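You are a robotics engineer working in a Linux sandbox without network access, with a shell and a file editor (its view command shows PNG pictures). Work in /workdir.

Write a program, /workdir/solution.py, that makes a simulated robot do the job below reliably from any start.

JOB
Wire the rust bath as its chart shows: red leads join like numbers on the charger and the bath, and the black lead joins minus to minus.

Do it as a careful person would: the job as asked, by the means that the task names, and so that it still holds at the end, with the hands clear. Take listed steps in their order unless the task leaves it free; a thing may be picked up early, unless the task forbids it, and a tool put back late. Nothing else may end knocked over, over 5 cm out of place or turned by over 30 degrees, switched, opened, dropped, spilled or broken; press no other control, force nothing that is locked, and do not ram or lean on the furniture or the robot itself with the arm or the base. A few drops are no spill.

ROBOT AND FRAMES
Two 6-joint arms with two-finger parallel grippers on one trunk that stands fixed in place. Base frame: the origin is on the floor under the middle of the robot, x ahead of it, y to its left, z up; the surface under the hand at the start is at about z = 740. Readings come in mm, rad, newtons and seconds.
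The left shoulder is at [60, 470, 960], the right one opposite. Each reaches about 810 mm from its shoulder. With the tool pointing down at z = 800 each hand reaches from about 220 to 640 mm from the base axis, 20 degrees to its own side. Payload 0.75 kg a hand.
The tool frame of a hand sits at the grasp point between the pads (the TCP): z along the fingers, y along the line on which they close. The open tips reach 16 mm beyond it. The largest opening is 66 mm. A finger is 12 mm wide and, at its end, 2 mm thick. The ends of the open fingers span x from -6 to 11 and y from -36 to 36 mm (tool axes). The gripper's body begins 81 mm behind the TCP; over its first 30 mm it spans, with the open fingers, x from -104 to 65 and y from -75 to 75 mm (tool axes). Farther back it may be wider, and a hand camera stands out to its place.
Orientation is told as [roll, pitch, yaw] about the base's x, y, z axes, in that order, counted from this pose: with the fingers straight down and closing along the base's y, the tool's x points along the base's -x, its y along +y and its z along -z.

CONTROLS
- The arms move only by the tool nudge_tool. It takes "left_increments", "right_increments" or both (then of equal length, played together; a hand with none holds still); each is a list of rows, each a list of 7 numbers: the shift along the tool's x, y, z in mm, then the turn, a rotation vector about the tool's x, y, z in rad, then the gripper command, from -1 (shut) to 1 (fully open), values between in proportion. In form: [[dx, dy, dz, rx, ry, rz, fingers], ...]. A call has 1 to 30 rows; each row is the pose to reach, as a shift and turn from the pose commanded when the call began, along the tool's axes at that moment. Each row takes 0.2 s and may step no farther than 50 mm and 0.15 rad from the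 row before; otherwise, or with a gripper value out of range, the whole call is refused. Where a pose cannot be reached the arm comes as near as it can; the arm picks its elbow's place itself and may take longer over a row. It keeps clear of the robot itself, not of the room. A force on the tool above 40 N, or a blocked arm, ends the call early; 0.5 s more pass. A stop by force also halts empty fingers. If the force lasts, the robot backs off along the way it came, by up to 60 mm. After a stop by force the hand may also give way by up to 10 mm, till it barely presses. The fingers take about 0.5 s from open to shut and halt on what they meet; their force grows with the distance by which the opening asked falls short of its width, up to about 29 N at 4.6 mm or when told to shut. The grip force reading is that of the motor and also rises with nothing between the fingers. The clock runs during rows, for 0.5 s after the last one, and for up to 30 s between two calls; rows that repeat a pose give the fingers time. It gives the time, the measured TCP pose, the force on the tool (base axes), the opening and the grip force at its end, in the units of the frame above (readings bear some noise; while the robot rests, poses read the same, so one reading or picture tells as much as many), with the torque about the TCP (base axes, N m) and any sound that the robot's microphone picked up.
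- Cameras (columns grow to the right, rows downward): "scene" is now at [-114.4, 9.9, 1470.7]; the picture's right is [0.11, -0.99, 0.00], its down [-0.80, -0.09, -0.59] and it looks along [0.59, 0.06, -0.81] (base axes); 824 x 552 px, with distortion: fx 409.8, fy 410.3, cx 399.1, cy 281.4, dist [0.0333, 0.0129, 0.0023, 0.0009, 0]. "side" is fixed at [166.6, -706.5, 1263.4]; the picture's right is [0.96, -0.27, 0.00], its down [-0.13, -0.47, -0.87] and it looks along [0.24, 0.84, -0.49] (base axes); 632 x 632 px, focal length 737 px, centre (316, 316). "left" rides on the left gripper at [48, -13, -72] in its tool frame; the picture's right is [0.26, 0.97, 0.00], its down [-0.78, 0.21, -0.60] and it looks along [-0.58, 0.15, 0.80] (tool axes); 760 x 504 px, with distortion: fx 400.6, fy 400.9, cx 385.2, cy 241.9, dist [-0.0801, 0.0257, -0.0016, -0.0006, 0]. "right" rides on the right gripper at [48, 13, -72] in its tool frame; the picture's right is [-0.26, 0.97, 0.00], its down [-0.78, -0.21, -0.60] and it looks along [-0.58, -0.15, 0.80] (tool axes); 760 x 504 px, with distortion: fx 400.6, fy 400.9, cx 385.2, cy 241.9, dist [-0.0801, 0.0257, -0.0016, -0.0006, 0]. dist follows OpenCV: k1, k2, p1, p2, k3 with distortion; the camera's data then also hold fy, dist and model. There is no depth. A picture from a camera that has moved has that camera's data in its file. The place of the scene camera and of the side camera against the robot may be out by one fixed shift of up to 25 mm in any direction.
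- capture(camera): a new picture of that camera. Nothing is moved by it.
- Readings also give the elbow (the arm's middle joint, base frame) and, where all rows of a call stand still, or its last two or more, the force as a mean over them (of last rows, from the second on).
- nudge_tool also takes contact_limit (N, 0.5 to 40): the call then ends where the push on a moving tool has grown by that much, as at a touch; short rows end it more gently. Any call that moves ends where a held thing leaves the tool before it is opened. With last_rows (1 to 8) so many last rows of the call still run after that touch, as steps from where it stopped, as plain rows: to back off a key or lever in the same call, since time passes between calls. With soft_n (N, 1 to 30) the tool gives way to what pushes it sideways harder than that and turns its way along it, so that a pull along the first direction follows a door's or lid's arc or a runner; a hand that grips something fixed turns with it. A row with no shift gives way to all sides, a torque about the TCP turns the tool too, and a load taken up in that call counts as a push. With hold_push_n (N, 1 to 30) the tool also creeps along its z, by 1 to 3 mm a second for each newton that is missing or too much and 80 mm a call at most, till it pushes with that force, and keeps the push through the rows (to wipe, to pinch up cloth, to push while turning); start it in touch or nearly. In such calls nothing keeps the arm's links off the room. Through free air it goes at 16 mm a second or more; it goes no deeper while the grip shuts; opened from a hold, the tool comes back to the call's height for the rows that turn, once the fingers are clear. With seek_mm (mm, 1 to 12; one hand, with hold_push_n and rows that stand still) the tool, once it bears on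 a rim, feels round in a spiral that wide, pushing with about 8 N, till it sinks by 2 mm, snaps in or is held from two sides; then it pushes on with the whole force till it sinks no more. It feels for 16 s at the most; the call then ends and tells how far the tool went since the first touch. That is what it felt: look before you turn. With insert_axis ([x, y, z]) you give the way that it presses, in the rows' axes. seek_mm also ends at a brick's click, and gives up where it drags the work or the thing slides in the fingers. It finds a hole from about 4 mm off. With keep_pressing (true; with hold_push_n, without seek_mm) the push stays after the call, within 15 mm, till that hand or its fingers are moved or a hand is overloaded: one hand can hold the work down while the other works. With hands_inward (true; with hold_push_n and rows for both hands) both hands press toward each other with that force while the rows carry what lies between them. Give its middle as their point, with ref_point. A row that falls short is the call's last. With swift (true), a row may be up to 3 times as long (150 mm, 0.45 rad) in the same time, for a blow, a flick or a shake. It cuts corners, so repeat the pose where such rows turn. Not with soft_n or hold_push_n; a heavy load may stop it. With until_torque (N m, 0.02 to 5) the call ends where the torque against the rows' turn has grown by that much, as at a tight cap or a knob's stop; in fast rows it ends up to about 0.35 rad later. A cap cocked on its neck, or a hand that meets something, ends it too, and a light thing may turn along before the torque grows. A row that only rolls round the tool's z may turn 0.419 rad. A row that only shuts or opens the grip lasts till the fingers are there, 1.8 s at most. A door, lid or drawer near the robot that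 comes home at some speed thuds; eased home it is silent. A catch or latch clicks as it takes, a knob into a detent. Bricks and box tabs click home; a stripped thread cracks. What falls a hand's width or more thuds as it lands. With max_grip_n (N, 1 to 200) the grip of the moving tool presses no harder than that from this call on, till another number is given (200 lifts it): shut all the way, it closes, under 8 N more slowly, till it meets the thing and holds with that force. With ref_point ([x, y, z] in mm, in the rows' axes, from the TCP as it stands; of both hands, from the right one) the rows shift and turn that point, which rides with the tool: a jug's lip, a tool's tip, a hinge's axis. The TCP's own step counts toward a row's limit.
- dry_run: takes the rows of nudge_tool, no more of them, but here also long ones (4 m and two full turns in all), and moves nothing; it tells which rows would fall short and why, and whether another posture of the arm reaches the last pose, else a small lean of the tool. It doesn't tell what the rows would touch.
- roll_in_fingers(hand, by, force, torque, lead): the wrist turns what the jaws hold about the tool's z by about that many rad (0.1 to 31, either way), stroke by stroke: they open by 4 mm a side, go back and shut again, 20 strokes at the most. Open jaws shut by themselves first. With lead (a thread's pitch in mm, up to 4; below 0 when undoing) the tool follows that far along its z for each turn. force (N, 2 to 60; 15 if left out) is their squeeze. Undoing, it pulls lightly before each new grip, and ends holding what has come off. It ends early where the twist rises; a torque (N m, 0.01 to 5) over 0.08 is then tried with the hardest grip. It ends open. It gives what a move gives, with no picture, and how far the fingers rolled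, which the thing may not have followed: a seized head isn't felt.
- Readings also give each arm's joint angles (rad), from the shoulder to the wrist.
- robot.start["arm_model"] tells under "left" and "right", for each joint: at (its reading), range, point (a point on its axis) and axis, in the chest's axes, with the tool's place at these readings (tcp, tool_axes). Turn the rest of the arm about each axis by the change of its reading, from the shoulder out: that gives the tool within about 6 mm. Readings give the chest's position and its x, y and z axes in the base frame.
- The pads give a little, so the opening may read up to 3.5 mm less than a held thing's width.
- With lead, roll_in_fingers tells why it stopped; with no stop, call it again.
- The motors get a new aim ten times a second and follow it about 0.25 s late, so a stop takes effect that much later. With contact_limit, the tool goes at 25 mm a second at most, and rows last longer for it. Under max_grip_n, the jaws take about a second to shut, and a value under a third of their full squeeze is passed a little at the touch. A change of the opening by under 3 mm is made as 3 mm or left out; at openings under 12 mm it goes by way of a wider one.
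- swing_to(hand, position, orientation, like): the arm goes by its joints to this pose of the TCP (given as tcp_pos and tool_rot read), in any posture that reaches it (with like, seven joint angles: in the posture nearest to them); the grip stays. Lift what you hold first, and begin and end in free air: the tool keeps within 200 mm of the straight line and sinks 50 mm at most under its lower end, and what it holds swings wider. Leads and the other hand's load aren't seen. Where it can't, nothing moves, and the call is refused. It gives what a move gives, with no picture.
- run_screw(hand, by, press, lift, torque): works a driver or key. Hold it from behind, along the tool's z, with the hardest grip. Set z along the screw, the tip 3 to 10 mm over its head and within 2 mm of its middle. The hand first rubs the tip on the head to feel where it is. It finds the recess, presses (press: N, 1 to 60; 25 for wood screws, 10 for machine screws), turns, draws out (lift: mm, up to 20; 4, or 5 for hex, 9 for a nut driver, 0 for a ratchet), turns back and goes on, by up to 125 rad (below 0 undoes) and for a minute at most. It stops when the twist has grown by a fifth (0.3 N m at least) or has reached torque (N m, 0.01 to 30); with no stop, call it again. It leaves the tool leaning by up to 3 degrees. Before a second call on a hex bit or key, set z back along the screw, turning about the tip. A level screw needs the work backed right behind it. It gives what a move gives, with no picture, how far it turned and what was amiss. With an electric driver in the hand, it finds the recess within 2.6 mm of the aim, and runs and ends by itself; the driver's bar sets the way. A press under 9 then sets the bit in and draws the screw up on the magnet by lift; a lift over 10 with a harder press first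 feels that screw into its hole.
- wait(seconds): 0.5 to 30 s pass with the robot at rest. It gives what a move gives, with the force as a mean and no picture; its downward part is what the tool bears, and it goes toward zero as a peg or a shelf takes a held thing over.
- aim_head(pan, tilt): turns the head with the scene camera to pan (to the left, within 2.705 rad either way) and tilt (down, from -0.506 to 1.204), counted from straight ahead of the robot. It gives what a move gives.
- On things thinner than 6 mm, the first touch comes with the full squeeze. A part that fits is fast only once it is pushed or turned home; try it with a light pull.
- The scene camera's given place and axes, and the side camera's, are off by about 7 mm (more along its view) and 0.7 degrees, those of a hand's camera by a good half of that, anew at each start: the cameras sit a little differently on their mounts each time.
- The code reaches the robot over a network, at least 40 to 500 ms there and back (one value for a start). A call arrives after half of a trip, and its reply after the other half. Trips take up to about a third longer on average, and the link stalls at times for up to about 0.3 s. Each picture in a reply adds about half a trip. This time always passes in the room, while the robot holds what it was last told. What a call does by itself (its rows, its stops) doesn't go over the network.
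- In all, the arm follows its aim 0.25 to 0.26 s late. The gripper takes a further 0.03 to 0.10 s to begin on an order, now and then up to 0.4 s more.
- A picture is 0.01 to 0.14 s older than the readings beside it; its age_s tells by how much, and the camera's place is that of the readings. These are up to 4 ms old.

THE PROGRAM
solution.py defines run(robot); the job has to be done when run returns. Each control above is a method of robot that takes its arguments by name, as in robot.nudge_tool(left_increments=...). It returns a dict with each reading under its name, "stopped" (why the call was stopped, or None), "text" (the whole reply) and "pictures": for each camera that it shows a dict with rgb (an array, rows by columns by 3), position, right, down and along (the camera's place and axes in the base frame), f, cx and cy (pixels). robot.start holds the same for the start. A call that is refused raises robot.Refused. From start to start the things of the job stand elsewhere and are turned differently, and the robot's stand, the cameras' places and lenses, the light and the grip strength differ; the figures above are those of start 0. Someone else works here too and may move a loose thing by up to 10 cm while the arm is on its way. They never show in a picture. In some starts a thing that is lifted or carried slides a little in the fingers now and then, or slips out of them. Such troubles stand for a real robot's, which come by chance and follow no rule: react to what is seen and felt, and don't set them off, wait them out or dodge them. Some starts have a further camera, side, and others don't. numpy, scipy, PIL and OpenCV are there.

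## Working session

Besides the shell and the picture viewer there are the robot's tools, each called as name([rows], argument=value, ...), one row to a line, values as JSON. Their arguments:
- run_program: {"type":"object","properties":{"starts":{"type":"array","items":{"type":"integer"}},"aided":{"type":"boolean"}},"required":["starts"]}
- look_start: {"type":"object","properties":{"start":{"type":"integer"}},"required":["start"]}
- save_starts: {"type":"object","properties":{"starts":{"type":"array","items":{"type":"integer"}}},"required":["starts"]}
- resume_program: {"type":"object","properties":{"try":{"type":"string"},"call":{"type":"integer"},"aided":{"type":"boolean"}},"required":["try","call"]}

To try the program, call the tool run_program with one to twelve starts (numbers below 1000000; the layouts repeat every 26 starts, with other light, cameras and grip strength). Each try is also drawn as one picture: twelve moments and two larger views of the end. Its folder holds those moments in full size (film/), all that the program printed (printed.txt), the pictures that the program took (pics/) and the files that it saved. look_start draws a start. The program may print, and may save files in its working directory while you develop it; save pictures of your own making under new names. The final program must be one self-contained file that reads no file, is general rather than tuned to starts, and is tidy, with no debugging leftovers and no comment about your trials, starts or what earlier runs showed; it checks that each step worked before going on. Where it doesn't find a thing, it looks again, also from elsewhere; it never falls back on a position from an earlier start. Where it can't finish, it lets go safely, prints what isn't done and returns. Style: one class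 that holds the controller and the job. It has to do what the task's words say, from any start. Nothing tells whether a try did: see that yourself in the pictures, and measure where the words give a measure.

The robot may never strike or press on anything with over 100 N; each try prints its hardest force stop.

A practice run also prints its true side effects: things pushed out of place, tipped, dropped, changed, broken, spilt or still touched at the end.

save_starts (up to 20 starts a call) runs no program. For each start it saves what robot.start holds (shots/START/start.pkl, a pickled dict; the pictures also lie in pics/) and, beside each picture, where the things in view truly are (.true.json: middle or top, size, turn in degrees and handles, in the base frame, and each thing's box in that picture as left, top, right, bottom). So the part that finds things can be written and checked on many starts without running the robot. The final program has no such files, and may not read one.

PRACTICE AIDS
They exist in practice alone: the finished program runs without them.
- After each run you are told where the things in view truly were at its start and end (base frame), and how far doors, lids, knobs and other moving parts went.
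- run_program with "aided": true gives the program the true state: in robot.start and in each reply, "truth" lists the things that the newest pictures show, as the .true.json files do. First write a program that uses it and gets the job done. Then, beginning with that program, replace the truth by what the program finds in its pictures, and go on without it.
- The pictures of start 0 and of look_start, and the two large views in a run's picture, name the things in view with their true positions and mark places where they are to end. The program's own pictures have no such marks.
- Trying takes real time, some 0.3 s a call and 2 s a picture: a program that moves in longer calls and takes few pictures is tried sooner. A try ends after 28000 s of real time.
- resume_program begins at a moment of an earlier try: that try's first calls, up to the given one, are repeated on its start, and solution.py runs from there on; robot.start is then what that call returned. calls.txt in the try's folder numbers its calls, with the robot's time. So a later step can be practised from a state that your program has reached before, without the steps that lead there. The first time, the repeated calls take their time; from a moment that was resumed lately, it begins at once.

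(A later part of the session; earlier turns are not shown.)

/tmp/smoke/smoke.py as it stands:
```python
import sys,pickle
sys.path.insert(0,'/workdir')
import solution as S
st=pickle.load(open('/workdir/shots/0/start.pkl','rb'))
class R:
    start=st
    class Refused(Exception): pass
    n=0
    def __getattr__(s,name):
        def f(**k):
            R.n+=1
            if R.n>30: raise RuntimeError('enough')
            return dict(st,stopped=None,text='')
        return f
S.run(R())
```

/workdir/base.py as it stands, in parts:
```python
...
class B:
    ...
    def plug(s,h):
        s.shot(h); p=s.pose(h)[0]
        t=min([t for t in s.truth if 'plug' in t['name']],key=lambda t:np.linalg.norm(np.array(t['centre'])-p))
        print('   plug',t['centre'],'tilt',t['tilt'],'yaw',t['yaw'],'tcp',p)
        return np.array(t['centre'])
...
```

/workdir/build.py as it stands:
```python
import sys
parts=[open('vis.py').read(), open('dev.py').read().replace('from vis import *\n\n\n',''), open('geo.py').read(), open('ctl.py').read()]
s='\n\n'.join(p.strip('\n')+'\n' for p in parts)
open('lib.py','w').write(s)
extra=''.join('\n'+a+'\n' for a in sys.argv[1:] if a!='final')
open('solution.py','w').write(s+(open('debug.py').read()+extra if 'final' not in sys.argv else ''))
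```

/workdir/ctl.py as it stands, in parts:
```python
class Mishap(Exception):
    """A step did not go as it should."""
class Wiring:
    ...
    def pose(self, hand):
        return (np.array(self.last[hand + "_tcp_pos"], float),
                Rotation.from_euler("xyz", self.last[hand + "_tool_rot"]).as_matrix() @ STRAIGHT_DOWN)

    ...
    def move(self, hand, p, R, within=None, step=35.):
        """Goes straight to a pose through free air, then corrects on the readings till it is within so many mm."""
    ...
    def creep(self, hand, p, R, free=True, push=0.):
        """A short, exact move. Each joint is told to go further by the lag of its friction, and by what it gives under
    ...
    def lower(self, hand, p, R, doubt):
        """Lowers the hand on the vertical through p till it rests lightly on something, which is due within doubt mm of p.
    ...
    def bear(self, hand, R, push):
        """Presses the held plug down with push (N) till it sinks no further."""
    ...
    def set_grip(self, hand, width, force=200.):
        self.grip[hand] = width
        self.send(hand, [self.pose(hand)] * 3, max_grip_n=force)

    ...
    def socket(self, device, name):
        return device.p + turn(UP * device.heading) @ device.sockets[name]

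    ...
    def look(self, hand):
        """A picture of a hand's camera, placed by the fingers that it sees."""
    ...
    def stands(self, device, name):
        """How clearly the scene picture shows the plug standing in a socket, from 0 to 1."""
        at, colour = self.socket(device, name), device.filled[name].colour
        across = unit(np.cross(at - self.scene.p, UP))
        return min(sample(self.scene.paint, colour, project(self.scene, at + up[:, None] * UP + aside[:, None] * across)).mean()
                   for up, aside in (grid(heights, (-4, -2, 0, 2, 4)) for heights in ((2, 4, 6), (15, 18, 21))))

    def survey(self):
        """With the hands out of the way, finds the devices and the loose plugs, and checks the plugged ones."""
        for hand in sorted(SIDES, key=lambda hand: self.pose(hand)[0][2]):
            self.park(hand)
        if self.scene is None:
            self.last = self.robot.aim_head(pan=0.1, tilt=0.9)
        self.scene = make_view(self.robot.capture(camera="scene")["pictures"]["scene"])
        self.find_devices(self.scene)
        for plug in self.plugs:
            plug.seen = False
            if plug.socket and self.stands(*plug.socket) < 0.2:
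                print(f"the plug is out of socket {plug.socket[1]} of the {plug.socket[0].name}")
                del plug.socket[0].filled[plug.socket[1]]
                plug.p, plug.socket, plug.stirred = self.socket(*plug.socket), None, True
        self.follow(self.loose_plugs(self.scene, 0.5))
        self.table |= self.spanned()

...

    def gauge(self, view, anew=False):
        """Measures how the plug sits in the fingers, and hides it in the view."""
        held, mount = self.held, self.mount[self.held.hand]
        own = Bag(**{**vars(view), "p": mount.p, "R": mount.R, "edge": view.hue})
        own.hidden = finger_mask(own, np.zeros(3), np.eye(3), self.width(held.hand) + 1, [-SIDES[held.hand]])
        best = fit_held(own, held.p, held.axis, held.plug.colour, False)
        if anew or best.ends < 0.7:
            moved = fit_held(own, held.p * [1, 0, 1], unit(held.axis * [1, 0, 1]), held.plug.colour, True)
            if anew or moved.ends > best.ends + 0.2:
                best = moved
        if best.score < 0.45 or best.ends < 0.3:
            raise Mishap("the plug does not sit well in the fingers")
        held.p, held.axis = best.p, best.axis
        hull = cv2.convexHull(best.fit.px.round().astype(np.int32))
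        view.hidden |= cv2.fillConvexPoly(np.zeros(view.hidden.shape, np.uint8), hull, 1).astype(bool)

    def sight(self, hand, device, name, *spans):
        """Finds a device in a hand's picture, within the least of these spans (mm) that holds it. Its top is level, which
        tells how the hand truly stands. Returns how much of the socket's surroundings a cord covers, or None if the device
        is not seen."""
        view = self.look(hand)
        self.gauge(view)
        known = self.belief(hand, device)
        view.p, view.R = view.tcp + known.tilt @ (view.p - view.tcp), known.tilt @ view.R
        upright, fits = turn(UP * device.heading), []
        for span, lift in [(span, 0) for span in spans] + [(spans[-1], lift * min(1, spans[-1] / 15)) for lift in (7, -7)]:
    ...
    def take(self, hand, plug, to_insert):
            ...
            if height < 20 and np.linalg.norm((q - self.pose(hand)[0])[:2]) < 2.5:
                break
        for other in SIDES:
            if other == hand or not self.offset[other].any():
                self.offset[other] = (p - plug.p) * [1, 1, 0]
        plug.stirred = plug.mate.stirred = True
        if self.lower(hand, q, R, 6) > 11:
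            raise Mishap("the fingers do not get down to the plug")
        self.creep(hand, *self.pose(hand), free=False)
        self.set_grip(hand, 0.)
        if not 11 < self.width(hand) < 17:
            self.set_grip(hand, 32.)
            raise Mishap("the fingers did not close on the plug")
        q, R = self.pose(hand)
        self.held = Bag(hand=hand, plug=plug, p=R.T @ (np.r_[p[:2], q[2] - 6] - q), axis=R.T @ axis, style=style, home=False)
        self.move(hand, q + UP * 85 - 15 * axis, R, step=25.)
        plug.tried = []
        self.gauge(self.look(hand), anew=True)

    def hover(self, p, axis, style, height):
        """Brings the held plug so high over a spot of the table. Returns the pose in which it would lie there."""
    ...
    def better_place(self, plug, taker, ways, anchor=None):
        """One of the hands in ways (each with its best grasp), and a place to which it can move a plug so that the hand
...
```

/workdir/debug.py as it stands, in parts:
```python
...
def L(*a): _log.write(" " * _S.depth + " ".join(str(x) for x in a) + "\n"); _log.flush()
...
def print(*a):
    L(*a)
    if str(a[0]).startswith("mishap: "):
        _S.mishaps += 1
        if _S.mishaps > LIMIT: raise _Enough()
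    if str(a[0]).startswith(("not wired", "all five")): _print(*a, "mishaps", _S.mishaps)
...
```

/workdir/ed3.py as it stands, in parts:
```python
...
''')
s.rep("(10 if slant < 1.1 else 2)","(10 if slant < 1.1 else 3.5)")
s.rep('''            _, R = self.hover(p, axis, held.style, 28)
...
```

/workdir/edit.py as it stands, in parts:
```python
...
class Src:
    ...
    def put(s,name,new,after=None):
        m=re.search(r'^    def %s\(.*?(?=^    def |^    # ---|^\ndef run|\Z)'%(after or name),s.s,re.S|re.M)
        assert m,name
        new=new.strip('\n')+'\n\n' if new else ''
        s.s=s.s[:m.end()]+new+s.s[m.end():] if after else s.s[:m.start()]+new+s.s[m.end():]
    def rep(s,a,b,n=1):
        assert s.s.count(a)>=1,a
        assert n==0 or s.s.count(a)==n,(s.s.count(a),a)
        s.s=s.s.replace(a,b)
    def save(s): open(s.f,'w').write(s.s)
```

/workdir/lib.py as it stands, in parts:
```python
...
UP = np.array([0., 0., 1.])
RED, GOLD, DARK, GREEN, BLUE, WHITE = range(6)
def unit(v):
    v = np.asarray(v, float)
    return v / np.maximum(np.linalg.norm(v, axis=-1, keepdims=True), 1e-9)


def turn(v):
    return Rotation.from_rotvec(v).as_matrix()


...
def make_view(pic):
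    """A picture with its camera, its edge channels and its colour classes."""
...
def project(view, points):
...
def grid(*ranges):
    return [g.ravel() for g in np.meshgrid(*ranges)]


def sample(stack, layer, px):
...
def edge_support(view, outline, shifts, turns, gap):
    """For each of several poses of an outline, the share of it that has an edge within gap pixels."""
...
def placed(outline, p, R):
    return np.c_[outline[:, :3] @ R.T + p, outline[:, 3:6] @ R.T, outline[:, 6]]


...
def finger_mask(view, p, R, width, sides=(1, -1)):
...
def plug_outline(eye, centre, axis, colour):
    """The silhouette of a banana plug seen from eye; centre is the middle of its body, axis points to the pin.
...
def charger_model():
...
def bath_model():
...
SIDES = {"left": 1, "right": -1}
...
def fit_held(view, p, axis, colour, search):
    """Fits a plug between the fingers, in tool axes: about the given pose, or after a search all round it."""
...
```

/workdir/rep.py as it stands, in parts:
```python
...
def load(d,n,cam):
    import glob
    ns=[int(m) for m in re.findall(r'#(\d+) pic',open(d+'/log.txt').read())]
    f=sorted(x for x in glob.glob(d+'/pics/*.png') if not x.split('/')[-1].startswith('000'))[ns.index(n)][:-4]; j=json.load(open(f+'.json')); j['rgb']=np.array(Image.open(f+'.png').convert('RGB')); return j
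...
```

```bash
cd /workdir && sed -n 226,320p ctl.py; cat x0.py xb.sh ev.py tr.py pr2.py sc.py lg.sh; ls runs | tail -20
```

```text
        gaps = [points[~finger, 2].min() - TABLE - 9,
                box_distance(points + self.offset[hand], np.array([-130., 0, 633]), 0, [300, 900, 200]).min() - 5]
        for device in self.devices:
            if device.p is None:
                continue
            doubt = -5 if device is but else 0.08 * np.linalg.norm(local - [0, 0, 15], axis=1)
            for x, deep, wide, top in device.solids:
                centre = device.p + x * level(device.heading) + (top - 100 - device.top) * UP
                resting = finger * any(plug is but and plug.p[2] > top for plug in self.plugs)
                gaps.append((box_distance(points, centre, device.heading, [deep, wide, 100]) - doubt + 16 * resting).min())
            gaps += [box_distance(points, self.socket(device, name) + UP * 20, 0, [7, 7, 22]).min() for name in device.filled]
            gaps.append(box_distance(points, np.array([device.p[0] + 240, 0, 850]), 0, [100, 900, 180]).min())
        for plug in self.plugs:
            if plug.socket is None and plug.seen and plug is not but and points[:, 2].min() < plug.p[2] + 33:
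                gaps.append(box_distance(points, plug.p, heading_of(plug.axis), [14, 6, 6]).min() + 7)
        return min(gaps)

    def grasp(self, p, axis, slant, roll, flip=False):
        """The pose and the opening that take a lying plug, with the fingers at slant to its axis and their tips on the table."""
        R = tool_axes(heading_of(axis) + np.pi * (not flip), slant - np.pi / 2, roll)
        width = 31 - 22 * abs(roll)
        low = -np.min(np.stack(grid((-1.6, 8.3), (-width / 2 - 2, width / 2 + 2), [15]), 1) @ R[2])
        rise = unit(UP - R[:, 1] * R[2, 1])
        return p - axis * (10 if slant < 1.1 else 3.5) + rise * (low - 7.5) / rise[2], R, width

    def grasp_merit(self, hand, plug, p, axis, style):
        q, R, width = self.grasp(p, axis, *style)
        merit = min(1, *(self.ease(hand, q + self.offset[hand] + UP * up, R) for up in (0, 90)))
        return min(merit, (self.room(hand, q, R, width, plug) - 2) / 12) if merit > 0 else merit

    def sure_merit(self, hand, plug, p, axis, slant, swing):
        """The merit of a grasp for plugging that still holds if the plug lies turned by swing, either way."""
        merit = 1.
        for angle in (0, swing, -swing):
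            if merit > 0:
                merit = min(merit, self.grasp_merit(hand, plug, p, turn(UP * angle) @ axis, (slant, 0, False)))
        return merit

    def best_grasp(self, hand, plug, to_insert, at=None):
        """The best way for a hand to take a plug, as it lies or at another pose, as (merit, style); merit is below 0 if
        there is none. Ways that have failed count less."""
        p, axis = at or (plug.p, plug.axis)
        ways = [(self.grasp_merit(hand, plug, p, axis, style) * (0.85 - 1.5 * abs(roll) - 0.7 * (UPRIGHT - slant)), style)
                for slant in (UPRIGHT, 1.25) for roll in (0, -0.13, 0.13, -0.24, 0.24, -0.33, 0.33)
                for style in [(slant, roll, False), (slant, roll, True)][:2 - to_insert]]
        if to_insert:
            ways.append((self.sure_merit(hand, plug, p, axis, self.SLANT, 0.12), (self.SLANT, 0, False)))
        return max((merit * 0.4 ** plug.tried.count((hand, style)), style) for merit, style in ways)

    def plugging_pose(self, hand, socket, heading, held, back=0., aside=0., up=0., lean=0.):
        """The pose that holds the tip of the pin so far before a socket, to the hand's own side of it and above it."""
        R, left = tool_axes(heading, self.SLANT), np.cross(UP, level(heading))
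        R = turn(left * lean) @ aligning(R @ held.axis, -UP) @ R
        return socket - back * level(heading) + aside * SIDES[hand] * left + up * UP - R @ (held.p + TIP * held.axis), R

    def best_heading(self, hand, device, name):
        """The best side from which a hand can plug into a socket, as (merit, heading)."""
        axis = np.array([np.sin(self.SLANT), 0, np.cos(self.SLANT)])
        held = Bag(p=9 * axis + [-4, 0, 3], axis=axis)
        socket = self.socket(device, name)
        shift = device.seen_by[hand].p - device.p if hand in device.seen_by else self.offset[hand]
        ranked = []
        for heading in device.heading + np.radians(np.arange(-60, 61, 7.5)):
            poses = [self.plugging_pose(hand, socket, heading, held, *at) for at in ((0, 0, -16), (0, 6, 0), (28, 0, 0), *self.LOOKOUTS[1:])]
            merit = min(1, *(self.ease(hand, p + shift, R) for p, R in poses))
            if merit > 0:
                merit = min(merit, *((self.room(hand, p, R, 26, device) - 1) / 8 for p, R in poses))
                merit *= 1 - 0.5 * abs(heading - device.heading)
            ranked.append((merit, heading))
        return max(ranked)

    # ---------------------------------------------------------------- looking

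    def look(self, hand):
        """A picture of a hand's camera, placed by the fingers that it sees."""
        view, mount, width = make_view(self.robot.capture(camera=hand)["pictures"][hand]), self.mount[hand], self.width(hand)
        R = view.R @ mount.told_R.T
        p = view.p - R @ mount.told_p
        if mount.quality < 0.9 and width > 25:
            view.p, view.R = mount.told_p, mount.told_R
            fingers = finger_outline(width)
            fit = fit_outline(view, lambda x: placed(fingers, x[:3] + view.p - turn(x[3:]) @ view.p, turn(x[3:])),
                              [4, 4, 4, .005, .005, .005], [40, 30, 20, 10, 5, 3, 2])
            if fit.good.mean() > max(mount.quality, 0.4):
                back = turn(-fit.x[3:])
                mount.p, mount.R, mount.quality = mount.told_p - back @ fit.x[:3], back @ mount.told_R, fit.good.mean()
        view.p, view.R, view.tcp = p + R @ mount.p, R @ mount.R, p
        view.hidden = finger_mask(view, p, R, width)
        return view

    def open_table(self, eye, spots, margin=4.):
        """Which spots lie before or beside the devices, and are not covered by them as seen from eye."""
        free = spots[:, 0] < max(device.p[0] for device in self.devices) + 70
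        for device in self.devices:
            for z in np.linspace(LYING, device.top, 6):
np.set_printoptions(precision=1, suppress=True, linewidth=250)
class X(Wiring):
    def __init__(s, robot):
        s.robot=robot; s.last=robot.start
        s.shoulder={h: np.array([60,470.*SIDES[h],960]) for h in SIDES}
        s.h=h=min(SIDES,key=lambda h:robot.start[h+'_grip_width'])
        s.grip={k: 0. if k==h else 66. for k in SIDES}; s.lag={k: np.zeros(6) for k in SIDES}
        a=np.radians(50); s.held=Bag(hand=h,p=np.array([1.,0,10]),axis=np.array([np.sin(a),0,np.cos(a)]),plug=Bag())
        s.p0,s.R0=s.pose(h)
    def show(s,tag):
        p,R=s.pose(s.h); r=s.last
        print(tag,(p-s.p0).round(1),'rot',np.degrees(turn_of(R@s.R0.T)).round(1),'F',np.round(r[s.h+'_force']),'T',np.round(r[s.h+'_wrist_torque'],2),'SNAP'*('snap' in r['text']),(r['stopped'] or '')[:50])
        return 'snap' in r['text']
    def truth(s):
        T=s.robot.capture(camera=s.h)['truth']; p=s.pose(s.h)[0]
        t=min([t for t in T if 'plug' in t['name']],key=lambda t:np.linalg.norm(t['centre']-p)); print('  true',t['centre'],t['tilt'],t['yaw'])
    def raw(s,rows,**k):
        s.last=s.robot.nudge_tool(**{s.h+'_increments':[[*map(float,r),-1.] for r in rows]},**k)
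    def down(s): return list(map(float,s.pose(s.h)[1].T@-UP))
#!/bin/bash
cd /workdir; (cat lib.py x0.py $1; shift; for a in "$@"; do echo "$a"; done) > solution.py
import sys,glob,re
n=int(sys.argv[2]) if len(sys.argv)>2 else 25; a=int(sys.argv[3]) if len(sys.argv)>3 else 0
for d in sorted(glob.glob('runs/'+sys.argv[1]+'*')):
    print('==',d); out=[]; call=0; cur=''; last=''
    for l in open(d+'/log.txt'):
        m=re.match(r' *#(\d+)',l)
        if m: call=int(m.group(1))
        t=l.strip()
        if t.startswith('advance'):
            if cur: out.append(cur)
            cur='#%d %s:'%(call,t[8:]); last=''
        elif re.match(r'(take|trim|insert|lay|search|regrip|put_back|sweep|rake|drag|haul|unplug|clear)\b',t):
            w=t.split(); 
            cur+=' '+(('T' if t.endswith('True') else 'pick')+w[1][0]+re.sub(r'[. ]+',' ',t[t.index('plug')+4:t.index(']')+1]).replace(' ]',']').replace('[ ','[') if w[0]=='take' else 'I'+w[1][0]+w[2]+'#%d'%call if w[0]=='insert' else w[0])
        elif t.startswith('press'): cur+=' p'
        elif 'heard: snap' in t: cur+=' SNAP'
        elif t.startswith('gap'): last='gap'
        elif last=='gap' and t.startswith('#') and 'true' in t: cur+=' z'+t.split(']')[0].split(',')[-1].strip()[:3]
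        elif last=='gap' and t.startswith('= '): last=''
        elif t.startswith('!!') and t!=last: cur+=' !!#%d '%call+t[3:48]; last=t
        elif t.startswith('the plug is out'): cur+=' OUT:'+t[19:]
        elif t.startswith(('Traceback','not wired','all five')): cur+=' '+t
    out.append(cur); print('\n'.join(out[a:a+n]))
import sys,glob,re
# per trim: list of gauges and grips
for d in sorted(glob.glob('runs/'+sys.argv[1]+'*')):
    print('==',d); on=False; o=''; pre=''; held=''; true=''; z='';F=''
    L=[l.rstrip('\n') for l in open(d+'/log.txt')]
    for i,l in enumerate(L):
        t=l.strip()
        m=re.match(r'#(\d+) pic \w+ true \[(.*?)\] tilt (\d+)',t)
        if m: n=m.group(1); true='z%s t%s'%(m.group(2).split(',')[-1].strip()[1:3],m.group(3))
        m=re.match(r'#(\d+) t\d+ .*-> \[(.*?)\] F \[(.*?)\] w ([\d.]+)',t)
        if m:
            z=m.group(2).split()[-1][1:]; F=m.group(3).split()[-1]
            if on and "max_grip_n': 200" in t and float(m.group(4))>17: o+=' OPEN'
        m=re.match(r'held True ([\d.]+) ([\d.]+) \[(.*?)\] slant ([\d.-]+)',t)
        if m:
            p=m.group(3).split(); held='(%s,%s)%d'%(p[0],p[2],float(m.group(4)))+('?' if float(m.group(2))<.5 else '')
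            if on: o+=' | h%s %s %s'%(z,true,held)
        if t=='trim': on=True; o='#%s %s'%(n,held); continue
        if on and (t.startswith('insert') or t.startswith('!!')):
            print(o,'OK' if t.startswith('insert') else t[:22]); on=False
import sys,glob,re
for d in sorted(glob.glob('runs/'+sys.argv[1]+'*')):
    o=None; held=''
    for l in open(d+'/log.txt'):
        t=l.strip()
        m=re.match(r'held \w+ ([\d.]+) ([\d.]+) \[(.*?)\] slant ([\d.-]+)',t)
        if m: p=m.group(3).split(); held='(%s,%s)%d'%(p[0],p[2],float(m.group(4)))
        if t.startswith('insert'): name=t[7]+t.split()[-1][0]
        if t.startswith('press'): top=float(t.split()[1]); o='%s %s %s'%(d[5:].replace('start',''),name,held); last=None; continue
        if o:
            m=re.match(r'#(\d+) .* F(\d+) -> \[(.*?)\] F \[(.*?)\]',t)
            if m:
                if m.group(2)!=last: o+=' F%s:'%m.group(2); last=m.group(2)
                o+=' %.0f'%(top-float(m.group(3).split()[-1]))+('*' if 'snap' in t else '')
            elif not t.startswith('#'): print(o); o=None
import sys,glob,pickle,cv2
from lib import *
# sc.py run_start:n,n ... -> v/a.png ; crops of the scene at state dumps
ims=[]; K=float(sys.argv[1]); cols=int(sys.argv[2])
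for a in sys.argv[3:]:
    r,ns=a.split(':'); d=glob.glob('runs/'+r.replace('_','_start'))[0]
    for n in (ns.split(',') if ns else [f[-8:-4] for f in sorted(glob.glob(d+'/s0*.pkl')+glob.glob(d+'/s1*.pkl'))]):
        s=pickle.load(open(d+'/s%04d.pkl'%int(n),'rb')); rgb=cv2.imdecode(s['pic']['rgb'],1)
        v=make_view(dict(s['pic'],rgb=rgb)); c=project(v,(s['devices'][0][0]+s['devices'][1][0])/2-[50,0,20]).astype(int)+100
        im=cv2.resize(np.pad(rgb,((100,100),(100,100),(0,0)))[c[1]-65:c[1]+125,c[0]-160:c[0]+160],None,fx=K,fy=K,interpolation=cv2.INTER_CUBIC)
        cv2.putText(im,'%s #%d'%(r,int(n)),(4,14),0,.5,(255,255,0),1); ims.append(im)
while len(ims)%cols: ims.append(0*ims[0])
cv2.imwrite('v/a.png',np.vstack([np.hstack(ims[i:i+cols]) for i in range(0,len(ims),cols)])[...,::-1])
#!/bin/bash
# lg.sh run from to [width]
awk -v a=$2 -v b=$3 '{ if (match($0,/^ *#[0-9]+/)) { s=substr($0,RSTART,RLENGTH); sub(/ *#/,"",s); n=s+0 } if (n>=a && n<=b) print }' /workdir/runs/$1*/log.txt | sed 's/^ *//; s/  */ /g; s/\[ /[/g; s/ \]/]/g' | cut -c1-${4:-170}
026_start7
027_start0
027_start20
027_start3
027_start6
028_start6
029_start0
029_start1
029_start12
029_start20
029_start3
029_start6
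030_start0
030_start1
030_start12
030_start20
030_start3
030_start6
030_start7
030_start9
```

```bash
cd /workdir && cp ctl.py ctl_v5.py && cat > t14.py <<'EOF'
import sys,glob,pickle,cv2
from lib import *
np.set_printoptions(precision=2,suppress=True,linewidth=200)
rows=[]
for d in sorted(glob.glob('runs/0[23][0789]_*')):
    ever=set()
    for f in sorted(glob.glob(d+'/s[01]*.pkl')):
        try: s=pickle.load(open(f,'rb'))
        except Exception as e: continue
        v=make_view(dict(s['pic'],rgb=cv2.imdecode(s['pic']['rgb'],1)))
        for m,(p,h,_,filled) in zip((charger_model(),bath_model()),s['devices']):
            for name,o in m.sockets.items():
                at=p+turn(UP*h)@o; across=unit(np.cross(at-v.p,UP)); colour=DARK if name=='minus' else RED
                if name in filled: ever.add((m.name,name))
                def S(stack,layer,hs,asides):
                    up,aside=grid(hs,asides); return sample(stack,layer,project(v,at+up[:,None]*UP+aside[:,None]*across))
                A=(-4,-2,0,2,4)
                old=min(S(v.paint,colour,hs,A).mean() for hs in ((2,4,6),(15,18,21)))
                hi=(15,18,21,24)
                feats=[old,S(v.paint,RED,hi,A).mean(),S(v.paint,DARK,hi,A).mean(),S(v.edge,DARK,hi,(-3,0,3)).mean()-S(v.edge,DARK,hi,(-15,-13,13,15)).mean(),
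                       S(v.edge,DARK,hi,(-3,0,3)).mean()-np.percentile(S(v.edge,DARK,hi,(-15,-13,13,15)),25), S(v.paint,GOLD,(0,2),(-3,0,3)).mean(), S(v.paint,BLUE,hi,(-3,0,3)).mean()]
                rows.append((d[5:],f[-8:-4],m.name,name,name in filled,(m.name,name) in ever,feats))
pickle.dump(rows,open('stands.pkl','wb'))
for dev in ('charger','bath'):
  for names in (['minus'],list('1234')):
    for fil,ev in ((True,True),(False,True),(False,False)):
        F=np.array([r[6] for r in rows if r[2]==dev and r[3] in names and r[4]==fil and r[5]==ev])
        if len(F): 
            print(dev,names[0],'filled' if fil else 'OUT' if ev else 'empty',len(F)); print(np.percentile(F,[0,5,50,95,100],axis=0))
EOF
python3 t14.py
```

```text
charger minus filled 79
[[ 0.2   0.    0.23 10.69 19.16  0.    0.  ]
 [ 0.26  0.    0.31 21.4  25.52  0.    0.  ]
 [ 0.75  0.    0.76 63.52 65.84  0.    0.17]
 [ 0.9   0.68  0.88 74.24 82.31  0.    0.52]
 [ 0.98  0.77  0.95 78.78 85.78  0.    0.65]]
charger minus OUT 17
[[ 0.08  0.21  0.06 18.74 22.08  0.    0.  ]
 [ 0.08  0.27  0.06 18.96 22.1   0.    0.  ]
 [ 0.13  0.74  0.25 22.86 29.24  0.    0.  ]
 [ 0.21  0.94  0.73 51.47 56.02  0.    0.01]
 [ 0.33  0.94  0.79 51.96 58.06  0.    0.02]]
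charger minus empty 61
[[ 0.    0.    0.   -4.24 -4.03  0.    0.39]
 [ 0.    0.    0.   -2.87 -2.66  0.    1.  ]
 [ 0.    0.    0.   -0.36  0.33  0.    1.  ]
 [ 0.    0.    0.    1.72  2.06  0.    1.  ]
 [ 0.41  0.    0.41  2.3   2.81  0.    1.  ]]
charger 1 filled 132
[[  0.9    0.9    0.   -13.15 -12.07   0.     0.  ]
 [  0.95   0.94   0.   -10.58  -9.09   0.     0.  ]
 [  1.     1.     0.    -4.53  -3.11   0.     0.  ]
 [  1.     1.     0.06  11.65  22.29   0.     0.  ]
 [  1.     1.     0.1   15.12  39.92   0.     0.  ]]
charger 1 empty 496
[[ 0.    0.    0.   -5.91 -5.27  0.    0.12]
 [ 0.    0.    0.   -3.3  -2.66  0.    0.79]
 [ 0.    0.    0.02 -0.35  0.31  0.    0.96]
 [ 0.    0.    0.16 15.57 29.85  0.    1.  ]
 [ 0.03  0.03  0.61 20.99 41.68  0.    1.  ]]
bath minus empty 157
[[  0.     0.     0.   -16.45   2.33   1.     0.  ]
 [  0.     0.     0.   -12.17   3.12   1.     0.  ]
 [  0.     0.     0.    -5.09   6.97   1.     0.  ]
 [  0.     0.     0.01   0.47  12.88   1.     0.  ]
 [  0.     0.     0.01   1.62  15.14   1.     0.  ]]
bath 1 filled 11
[[ 0.68  0.6   0.    0.51 16.01  0.    0.  ]
 [ 0.76  0.68  0.    2.9  18.17  0.    0.  ]
 [ 1.    1.    0.    8.05 24.66  0.    0.  ]
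 [ 1.    1.    0.   25.98 39.71  0.    0.  ]
 [ 1.    1.    0.   26.09 44.47  0.    0.  ]]
bath 1 empty 617
[[  0.     0.     0.   -36.88  -8.63   0.     0.  ]
 [  0.     0.04   0.   -29.11  -4.22   0.95   0.  ]
 [  0.03   0.19   0.01   0.66   6.51   1.     0.  ]
 [  0.13   0.37   0.17  13.37  37.43   1.     0.  ]
 [  0.99   0.98   0.37  29.83  48.21   1.     0.  ]]
```

```bash
cd /workdir && cat edit.py && cat > ed4.py <<'EOF'
from edit import Src
s=Src('ctl.py')
s.put('stands','''
    def looks_empty(self, device, name):
        """Whether the scene picture shows the bare device where a plug in this socket would hide it."""
        at, (colour, heights) = self.socket(device, name), device.behind_plug
        up, aside = grid(heights, (-3, 0, 3))
        points = at + up[:, None] * UP + aside[:, None] * unit(np.cross(at - self.scene.p, UP))
        return sample(self.scene.paint, colour, project(self.scene, points)).mean() > 0.85
''')
s.rep("self.stands(*plug.socket) < 0.2","self.looks_empty(*plug.socket)")
s.rep("(10 if slant < 1.1 else 3.5)","(10 if slant < 1.1 else 2)")
s.put('gauge','''
    def gauge(self, view, anew=False):
        """Measures how the plug sits in the fingers, and hides it in the view. Tells whether it saw the plug well."""
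        held, mount, width = self.held, self.mount[self.held.hand], self.width(self.held.hand)
        own = Bag(**{**vars(view), "p": mount.p, "R": mount.R, "edge": view.hue})
        own.hidden = finger_mask(own, np.zeros(3), np.eye(3), width + 1, [-SIDES[held.hand]])
        best = fit_held(own, held.p, held.axis, held.plug.colour)
        if anew or best.ends < 0.7:
            moved = fit_held(own, held.p * [1, 0, 1], unit(held.axis * [1, 0, 1]), held.plug.colour, max(width / 2 - 7.5, 0))
            if anew or moved.ends > best.ends + 0.2:
                best = moved
        seen = best.score > 0.45 and best.ends > 0.3
        if seen:
            held.p, held.axis = best.p, best.axis
        outline = project(own, plug_outline(own.p, held.p, held.axis, held.plug.colour)[:, :3])
        view.hidden |= cv2.fillConvexPoly(np.zeros(view.hidden.shape, np.uint8), cv2.convexHull(outline.round().astype(np.int32)), 1).astype(bool)
        return seen

    def lift(self, p):
        """Lifts the held plug off the table and measures how it sits."""
        hand = self.held.hand
        self.move(hand, p, self.pose(hand)[1], step=25.)
        if not self.gauge(self.look(hand), anew=True):
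            raise Mishap("the plug does not sit well in the fingers")
''')
s.rep('''        self.creep(hand, *self.pose(hand), free=False)
        self.set_grip(hand, 0.)
        if not 11 <''','''        self.creep(hand, *self.pose(hand), free=False)
        q, R = self.pose(hand)
        at, along = R.T @ (p - q), R.T @ axis
        rise = min(13.3 - at[2] - (3 - at[0]) * along[2] / along[0], 3)
        if to_insert and style[0] > self.SLANT and rise > 0.7:
            self.creep(hand, q + rise * UP, R)
        self.set_grip(hand, 0.)
        if not 11 <''')
s.rep('''p=R.T @ (np.r_[p[:2], q[2] - 6] - q), axis=R.T @ axis, style=style, home=False)
        self.move(hand, q + UP * 85 - 15 * axis, R, step=25.)
        plug.tried = []
        self.gauge(self.look(hand), anew=True)
''','''p=R.T @ (p - q) * [1, 0, 1], axis=R.T @ axis, style=style, home=False)
        self.lift(q + UP * 85 - 15 * axis)
        plug.tried = []
''')
s.put('misfit','''
    def sits_well(self, leeway=1.):
        """Whether the held plug has the slant, and the place along its own axis, for plugging."""
        slant = np.arctan2(self.held.axis[0], self.held.axis[2])
        along = (self.held.p - self.SEAT) @ [np.sin(self.SLANT), 0, np.cos(self.SLANT)]
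        return abs(slant - self.SLANT) < 0.17 * leeway and abs(along - 2.2) < 6 * leeway
@@''')
t=s.s if hasattr(s,'s') else None
s.save()
EOF

```

```text
import re
class Src:
    def __init__(s,f='ctl.py'): s.f=f; s.s=open(f).read()
    def put(s,name,new,after=None):
        m=re.search(r'^    def %s\(.*?(?=^    def |^    # ---|^\ndef run|\Z)'%(after or name),s.s,re.S|re.M)
        assert m,name
        new=new.strip('\n')+'\n\n' if new else ''
        s.s=s.s[:m.end()]+new+s.s[m.end():] if after else s.s[:m.start()]+new+s.s[m.end():]
    def rep(s,a,b,n=1):
        assert s.s.count(a)>=1,a
        assert n==0 or s.s.count(a)==n,(s.s.count(a),a)
        s.s=s.s.replace(a,b)
    def save(s): open(s.f,'w').write(s.s)
```

```bash
cd /workdir && python3 - <<'EOF'
t=open('ed4.py').read()
t=t[:t.index("s.put('misfit'")]
t+='''s.put('misfit','')
s.put('sits_well',\'\'\'
    def sits_well(self, leeway=1.):
        """Whether the held plug has the slant, and the place along its own axis, for plugging."""
        slant = np.arctan2(self.held.axis[0], self.held.axis[2])
        along = self.held.p @ [np.sin(self.SLANT), 0, np.cos(self.SLANT)]
        return abs(slant - self.SLANT) < 0.17 * leeway and abs(along - 11.5) < 5.5 * leeway
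\'\'\')
s.put('trim',\'\'\'
    def trim(self):
        """Brings the held plug into its place for plugging. Pressed flat on the table in a light grip, it turns between the
        pads till the fingertips meet the table; what is then still amiss is put right by taking it anew."""
        held, hand = self.held, self.held.hand
        for _ in range(3):
            if self.sits_well():
                return
            held.style = (self.SLANT, 0, False)
            _, p, axis = self.better_place(held.plug, None, {hand: (1, held.style)})
            held.plug.laid.append((p, axis))
            q, R = self.hover(p, axis, held.style, 28)
            self.set_grip(hand, 0., 5.)
            self.lower(hand, q, R, 11)
            for again in range(3):
                if again:
                    self.set_grip(hand, 21.)
                    held.axis = unit(held.axis + 2 * R.T @ axis)
                    self.gauge(self.look(hand), anew=True)
                    miss, start = R @ (held.p - self.SEAT), self.pose(hand)[0]
                    self.move(hand, start + (miss @ axis) * axis + np.clip(miss[2] + 0.5, 1, 4) * UP, R, within=1.5)
                    held.p = held.p - R.T @ (self.pose(hand)[0] - start)
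                    self.set_grip(hand, 0., 5.)
                self.bear(hand, R, 5.)
                self.creep(hand, *self.pose(hand), free=False)
                held.axis = unit(held.axis + 2 * R.T @ axis)
                if self.gauge(self.look(hand), anew=True) and self.sits_well(0.75):
                    break
            self.set_grip(hand, 0.)
            self.lift(self.pose(hand)[0] + UP * 70)
        if not self.sits_well():
            raise Mishap("the plug does not take its slant")
\'\'\')
s.rep("    LOOKOUTS =","    SEAT = np.array([2.4, 0, 13.6])\\n    LOOKOUTS =")
s.save()
d=Src('dev.py')
d.rep("for radius in (13, 15)]), filled={})","for radius in (13, 15)]),\\n               behind_plug=(BLUE, (15, 18, 21, 24)), filled={})")
d.rep("for radius in (6, 8)]), filled={})","for radius in (6, 8)]),\\n               behind_plug=(GOLD, (0, 2)), filled={})")
d.save()
g=Src('geo.py')
g.rep(\'\'\'def fit_held(view, p, axis, colour, search):
    """Fits a plug between the fingers, in tool axes: about the given pose, or after a search all round it."""
    across = np.array([0., 1, 0])
    if search:
        along, deep, pitch = grid(np.arange(-12, 13.), np.arange(-8, 9, 2.), np.arange(-.4, .41, .1))
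        shifts, turns = p + along[:, None] * axis + deep[:, None] * np.cross(axis, across), turn(pitch[:, None] * across)
        best = edge_support(view, placed(plug_outline(view.p, p, axis, colour), -p, np.eye(3)), shifts, turns, 3.).argmax()
        p, axis = shifts[best], turns[best] @ axis
    away = np.cross(axis, across)
\'\'\',\'\'\'def fit_held(view, p, axis, colour, play=None):
    """Fits a plug between the fingers, in tool axes: about the given pose or, given its play (mm) to either side, after a
    search all round it."""
    across = np.array([0., 1, 0])
    away = np.cross(axis, across)
    if play is not None:
        sideways = np.linspace(-1, 1, 2 * round(play / 1.2) + 1) * play * (play > 0.6)
        along, deep, aside, pitch, yaw = grid(np.arange(-12, 13.), np.arange(-8, 9, 2.), sideways, np.arange(-.4, .41, .1), sideways / 20)
        shifts = p + along[:, None] * axis + deep[:, None] * away + aside[:, None] * across
        turns = turn(pitch[:, None] * across + yaw[:, None] * away)
        outline = placed(plug_outline(view.p, p, axis, colour), -p, np.eye(3))
        best = np.concatenate([edge_support(view, outline, shifts[i:i + 3000], turns[i:i + 3000], 3.) for i in range(0, len(shifts), 3000)]).argmax()
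        p, axis = shifts[best], turns[best] @ axis
        away = unit(np.cross(axis, across))
\'\'\')
g.rep("([4, 3, .5, .1, .02], [6, 3, 2, 2]) if search else ([.5, .2, .3, .003, .005], [3, 2])","([.5, .2, .3, .003, .005], [3, 2]) if play is None else ([4, 3, .5 + play / 3, .1, .02 + play / 50], [6, 3, 2, 2])")
g.save()
b=Src('debug.py')
b.rep('L("  held", a[3],','L("  held", len(a) > 3,')
b.rep('"%s%s:%.2f" % (d.name[0], n, self.stands(d, n))','"%s%s" % (d.name[0], n)')
b.save()
'''
open('ed4.py','w').write(t)
EOF
python3 ed4.py && python3 build.py && cd /tmp/smoke && python3 smoke.py 2>&1 | tail -3
```

```text
               ^^^^^^^^^^^^^^^^^^^^^^^^^^^^
RuntimeError: enough
```

```bash
cd /workdir && python3 pr2.py 030 | cut -c1-220; ./lg.sh 030_start9 735 800 150 | grep -v "dev\|sight"
```

```text
030_0 cm (3.4,11.7)50 F5: 5 7 9 11 F7: 12 F10: 13 F12: 16* 16
030_0 c4 (4.7,13.9)52 F5: 0 F7: 0 F10: 0
030_0 c4 (4.7,13.8)52 F5: 7 10 11 F7: 12 F10: 14* 15
030_0 c3 (3.5,19.9)61 F5: 5 9 9 F7: 10 F10: 12 12 F12: 15 15* 16
030_0 c2 (0.5,20.1)54 F5: 6 9 10 F7: 11 F10: 12 F12: 12 F15: 16* 16
030_1 cm (1.1,15.6)49 F5: 0 F7: 0 F10: 9 13 16* 16
030_1 c4 (5.,12.)54 F5: 5 7 9 11 12 F7: 13 F10: 16* 16
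030_12 cm (4.1,16.6)49 F5: 5 F7: 10 10 F10: 11 F12: 11 F15: 12 F17: 12 F20: 15* 16
030_12 c4 (3.9,13.1)50 F5: 0 F7: 0 F10: 0
030_12 c4 (3.9,12.8)57 F5: -1 F7: 3 5 7 8 F10: 9 F12: 9 F15: 9 F17: 12* 13
030_12 c3 (1.8,11.4)50 F5: 5 7 10 12 12 F7: 15* 16
030_12 c2 (3.,12.1)51 F5: 0 F7: 0 F10: 0
030_12 c2 (3.1,11.5)51 F5: 1 F7: 6 10 12 13 F10: 15* 16
030_12 c1 (6.6,16.6)59 F5: 0 F7: 0 F10: 0
030_12 c1 (6.5,16.5)60 F5: 4 7 9 11 11 F7: 12 F10: 16* 16
030_12 b1 (2.3,15.)49 F5: 4 5 F7: 6 F10: 9 10 F12: 10 F15: 11 F17: 11 F20: 11 F22: 11 F25: 12
030_12 b1 (2.3,15.)49 F5: 11 F7: 11 F10: 12 F12: 11 F15: 12 F17: 12 F20: 13 F22: 14 F25: 17* 18
030_12 b2 (3.1,18.2)55 F5: 0 F7: 0 F10: 0
030_20 cm (0.4,11.5)49 F5: 6 9 11 10 F7: 11 F10: 12 F12: 13 F15: 13 F17: 17* 17
030_20 c4 (4.,17.9)50 F5: 3 5 6 F7: 9 10 F10: 11 F12: 12 F15: 11 F17: 12 F20: 12 F22: 13 F25: 13
030_20 c4 (4.,17.9)50 F5: 11 F7: 11 F10: 12 F12: 12 F15: 13 F17: 13 F20: 14 F22: 14* 16
030_3 cm (5.5,13.8)55 F5: 4 F7: 7 9 10 9 F10: 10 F12: 10 F15: 11 10 F17: 11 F20: 11 F22: 12 F25: 15* 18
030_3 c4 (0.4,11.3)57 F5: 4 6 F7: 9 11 11 F10: 12 F12: 15* 16
030_3 c3 (3.3,19.4)55 F5: 4 7 8 10 9 F7: 10 F10: 11 F12: 12 F15: 13 F17: 15* 16
030_3 c2 (7.4,15.3)56 F5: 4 F7: 7 9 11 10 F10: 11 F12: 11 F15: 12 F17: 11 F20: 12 F22: 12 F25: 14 15
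030_3 c2 (7.4,15.3)56 F5: 11 F7: 11 F10: 11* 11
030_3 c1 (0.9,11.6)56 F5: 3 5 F7: 7 10 11 F10: 12 F12: 11 F15: 12 F17: 12 F20: 14 13 F22: 14 15* 16
030_6 cm (2.2,12.)55 F5: 1 F7: 1 F10: 1
030_6 cm (1.4,14.1)55 F5: -1 F7: -1 F10: -1
030_6 cm (2.5,11.3)55 F5: 1 F7: 1 F10: 1
030_6 cm (2.3,11.7)57 F5: 6 11 11 F7: 13 14 F10: 17* 16
030_6 c4 (1.7,12.3)55 F5: 3 5 7 11 10 F7: 12 11 F10: 15 15* 16
030_6 c3 (1.3,12.3)55 F5: 1 F7: 8 9 11 10 F10: 13 12 F12: 17* 16
030_6 c2 (0.4,11.9)54 F5: 2 F7: 8 11 13 12 F10: 14 14 F12: 16* 16
030_6 c1 (2.5,15.5)52 F5: 5 8 9 12 11 F7: 13 14* 15
030_7 cm (-0.2,13.4)55 F5: 6 F7: 7 F10: 9 9 F12: 10 F15: 10 F17: 10 F20: 11 F22: 11 F25: 11
030_7 cm (-0.2,13.4)55 F5: 10 F7: 11 F10: 11 F12: 11 F15: 11 F17: 12 F20: 12 F22: 13 F25: 14* 16
030_9 cm (1.1,10.6)59 F5: 4 5 F7: 8 10 10 F10: 11 F12: 11 F15: 12 F17: 16* 16
030_9 c4 (4.2,12.5)54 F5: 8 10 10 F7: 11 F10: 11 F12: 12 F15: 15* 16
030_9 c3 (4.1,16.)51 F5: 8 10 10 F7: 11 F10: 12 F12: 13 F15: 16* 16
030_9 c2 (0.9,12.4)54 F5: 8 10 11 F7: 11 F10: 12 F12: 12 F15: 15* 16
030_9 c1 (0.7,12.)54 F5: 9 11 12 F7: 14 16* 16
030_9 b1 (3.2,18.)53 F5: 1 F7: 2 F10: 10 13 16* 17
030_9 b2 (3.4,17.6)54 F5: 5 8 9 F7: 11 10 F10: 12 11 F12: 12 11 F15: 13 F17: 12 F20: 13 13 F22: 15 16 F25: 20 21 23 22
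030_9 b2 (3.4,17.6)54 F5: 10 F7: 11 F10: 10 F12: 11 F15: 10 F17: 12 F20: 11 F22: 12 F25: 11
030_9 b2 (3.4,17.6)54 F5: 10 F7: 11 F10: 10 F12: 11 F15: 10 F17: 12 F20: 18
#735 t924 r 3 m[490. -3.4 901.7] -> [490.6 -5. 900.3] F [0. 1. 2.] w 13.7 
#736 pic right true [497.0, 7.0, 887.0] tilt 1 yaw -146.0
held False 0.63 0.42 [3.4 -0.4 18.1] slant 55.1
held True 0.67 0.52 [3.5 -0.5 18.8] slant 53.8
= 0.00
= False
#737 t925 r 3 c[512.5 -3.8 896.7] -> [511.5 -3.9 894.6] F [-4. -5. 0.] w 13.5 
lower right [512.5 -3.8 887.7] R[7. -2. -53.] 2
#738 t926 r 2 c[512.5 -3.8 891.2] -> [513.5 -2.6 892.1] F [-4. -6. 0.] w 13.5 
#739 t927 r 2 c[512.5 -3.8 888.7] -> [513.2 -3.3 889.7] F [1. 1. 1.] w 13.5 
#740 t928 r 2 c[512.5 -3.8 886.2] -> [512.5 -4.1 886.2] F [1. 0. 1.] w 13.5 
#741 t930 r 2 c[512.5 -3.8 883.7] -> [512.6 -4.1 886.1] F [1. 2. 3.] w 13.5 
= -1.64
#742 t931 r 3 c[512.6 -4.1 886.1] F3 -> [512.7 -3.9 885.9] F [0. 1. 8.] w 13.5 
sound bath 2
#743 pic right true [519.0, 8.0, 873.0] tilt 1 yaw -147.0
held False 0.67 0.62 [3.2 -0.4 17.9] slant 55.1
held True 0.66 0.61 [3.4 -0.2 17.6] slant 54.4
= 0.30
= sounded [3.8 -0. 15.1]
#744 t932 r 4 c[512.7 -3.9 895.] -> [512.6 -5.6 886.2] F [-1. -0. -2.] w 13.5 
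#745 t934 r 3 c[514.3 2.9 895.] -> [514.4 3.7 903.3] F [-3. -5. 0.] w 13.5 
#746 t935 r 2 c[514.3 2.9 895.] -> [515.1 3. 896.8] F [-4. -4. 1.] w 13.5 
lower right [514.3 2.9 886.] R[7. -1. -53.] 2
#747 t936 r 2 c[514.3 2.9 892.] -> [514.4 3.7 892.5] F [0. 2. 2.] w 13.5 
#748 t937 r 2 c[514.3 2.9 889.5] -> [513.8 2.9 889.6] F [1. 1. 0.] w 13.5 
#749 t938 r 2 c[514.3 2.9 887.] -> [514.6 2.4 886.6] F [-3. -5. 1.] w 13.5 
#750 t939 r 2 c[514.3 2.9 884.5] -> [514.9 2.1 885.7] F [-1. -0. 3.] w 13.5 
#751 t940 r 2 c[514.3 2.9 882.] -> [515.1 2.9 884.8] F [-1. 1. 3.] w 13.5 
= -1.16
press 885.96
#752 t941 r 4 c[515.1 2.9 884.8] F5 -> [514.2 3.1 880.5] F [1. 2. 6.] w 13.5 
#753 t943 r 4 c[515.1 3.5 880.5] F5 -> [513.5 4.5 877.7] F [-2. -4. 6.] w 13.5 
#754 t945 r 8 c[515.1 2.3 877.7] F5 -> [515.2 2.8 876.8] F [5. 7. 4.] w 13.5 
#755 t948 r 10 c[515.1 3.5 876.8] F7 -> [513.7 4.7 875.3] F [-4. -4. 10.] w 13.5 
#756 t950 r 8 c[515.1 2.3 875.3] F7 -> [515.2 2.7 875.9] F [2. 5. 8.] w 13.5 
#757 t952 r 10 c[515.1 3.5 875.9] F10 -> [513.6 4.6 874.4] F [-3. -4. 13.] w 13.5 
#758 t955 r 8 c[515.1 2.3 874.5] F10 -> [515.3 2.5 875.3] F [3. 6. 10.] w 13.5 
#759 t957 r 9 c[515.1 3.5 875.3] F12 -> [514.3 4.6 873.7] F [-4. -4. 15.] w 13.5 
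#760 t959 r 8 c[515.1 2.3 873.7] F12 -> [515.4 2.3 874.5] F [5. 6. 11.] w 13.5 
#761 t962 r 9 c[515.1 3.5 874.5] F15 -> [513.9 4.5 873.2] F [-2. -1. 17.] w 13.5 
#762 t964 r 7 c[515.1 2.3 873.2] F17 -> [515.1 2.3 874.1] F [8. 10. 14.] w 13.5 
#763 t966 r 9 c[515.1 3.5 874.1] F20 -> [514.1 4.3 872.5] F [2. 0. 20.] w 13.5 
#764 t969 r 8 c[515.1 2.3 872.5] F20 -> [514.9 2.5 873.] F [9. 10. 16.] w 13.5 
#765 t971 r 10 c[515.1 3.5 873.] F22 -> [513.8 4.4 871.3] F [1. -1. 22.] w 13.5 
#766 t974 r 8 c[515.1 2.3 871.4] F22 -> [514.5 2.6 870.3] F [7. 10. 20.] w 13.7 
#767 t976 r 10 c[515.1 3.5 870.2] F25 -> [512.8 4.5 866.1] F [-2. -1. 23.] w 13.5 
#768 t978 r 6 c[515.1 2.3 866.1] F25 -> [513.6 2.6 864.6] F [6. 9. 23.] w 13.5 
#769 t980 r 9 c[515.1 3.5 864.5] F25 -> [512.6 4.4 863.] F [-2. -2. 24.] w 13.5 
#770 t983 r 8 c[515.1 2.3 863.] F25 -> [513.7 2.5 863.5] F [6. 10. 24.] w 13.5 
#771 t984 r 5 c[513.7 2.5 863.5] -> [513.5 2.7 863.6] F [-5. -5. 4.] w 13.5 
= 22.46
regrip 5.00
#772 t986 r 3 -> [513.3 2.8 863.9] F [-1. -2. 2.] w 21.6 {'max_grip_n': 200.0} 
#773 t988 r 3 c[513.3 2.8 868.9] -> [514.8 2.2 865.4] F [-0. -1. -2.] w 21.4 
#774 t989 r 2 c[513.3 2.8 868.9] -> [512.8 1.7 865.] F [1. 2. -2.] w 21.4 
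#775 t990 r 2 c[513.3 2.8 868.9] -> [513.2 2.4 866.1] F [-1. -1. -2.] w 21.4 
#776 t991 r 2 c[513.3 2.8 868.9] -> [512.4 4.6 869.6] F [2. 1. -1.] w 21.4 
#777 t992 r 2 c[513.3 2.8 868.9] -> [514.2 3.1 871.] F [2. 0. -2.] w 21.4 
#778 t993 r 2 c[513.3 2.8 868.9] -> [513.1 1.8 868.5] F [2. 6. -2.] w 21.6 
#779 t995 r 3 -> [512.7 2. 868.5] F [2. 3. -0.] w 13.3 {'max_grip_n': 200.0} 
press 879.50
#780 t996 r 6 c[512.7 1.4 868.5] F5 -> [512.7 1. 869.3] F [8. 9. 0.] w 13.3 
#781 t999 r 10 c[512.7 2.6 869.3] F7 -> [511.1 2.9 868.5] F [0. -1. 3.] w 13.3 
#782 t1001 r 7 c[512.7 1.4 868.5] F10 -> [512.4 1. 869.4] F [8. 11. 4.] w 13.3 
#783 t1004 r 9 c[512.7 2.6 869.4] F12 -> [510.8 2.7 868.5] F [2. 1. 9.] w 13.3 
#784 t1006 r 7 c[512.7 1.4 868.5] F15 -> [512.1 0.8 869.2] F [6. 9. 9.] w 13.3 
#785 t1008 r 8 c[512.7 2.6 869.2] F17 -> [510.9 2.8 868.] F [1. 2. 14.] w 13.3 
#786 t1010 r 7 c[512.7 1.4 868.] F20 -> [511.9 0.8 868.9] F [12. 14. 12.] w 13.3 
#787 t1013 r 9 c[512.7 2.6 868.8] F22 -> [510.9 2.7 867.6] F [2. 0. 16.] w 13.3 
#788 t1015 r 7 c[512.7 1.4 867.6] F25 -> [511.5 1. 868.1] F [9. 12. 17.] w 13.3 
#789 t1016 r 5 c[511.5 1. 868.1] -> [511.4 0.9 868.1] F [3. 5. -0.] w 13.3 
= 11.40
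regrip 0.40
#790 t1018 r 3 -> [512.2 0.6 869.1] F [-1. 0. 0.] w 22.3 {'max_grip_n': 200.0} 
#791 t1019 r 2 c[512.2 0.6 869.5] -> [511.9 0. 868.6] F [-1. -1. -1.] w 22.5 
#792 t1021 r 3 -> [511. 0.7 868.8] F [-1. 1. -0.] w 13.7 {'max_grip_n': 200.0} 
press 879.80
#793 t1022 r 4 c[511.1 0.1 868.8] F5 -> [511.4 0.3 869.3] F [1. 4. 3.] w 13.7 
#794 t1025 r 10 c[510.9 1.3 869.3] F7 -> [510. 2.3 868.6] F [1. -1. 3.] w 13.7 
#795 t1027 r 7 c[511.1 0.1 868.6] F10 -> [511.5 0.3 869.5] F [5. 7. 5.] w 13.7 
#796 t1029 r 8 c[510.9 1.3 869.5] F12 -> [510. 2.2 868.4] F [-0. -1. 9.] w 13.5 
#797 t1031 r 7 c[511.1 0.1 868.4] F15 -> [511.1 -0.3 869.4] F [9. 10. 9.] w 13.5 
#798 t1034 r 9 c[510.9 1.3 869.4] F17 -> [509.9 1.7 868.3] F [1. 1. 15.] w 13.5 
#799 t1035 r 6 c[511.1 0.1 868.3] F20 -> [505.7 0. 862.1] F [2. 6. 13.] w 2.3 
!! the plug slipped out of the fingers
!! the plug slipped out of the fingers
!! the plug slipped out of the fingers
mishap: the plug slipped out of the fingers
recover
#800 t1037 r 3 c[511.1 0.1 868.3] F20 -> [508.6 -3.8 860.5] F [1. 3. 12.] w 30.4 {'max_grip_n': 200.0} 
survey
```

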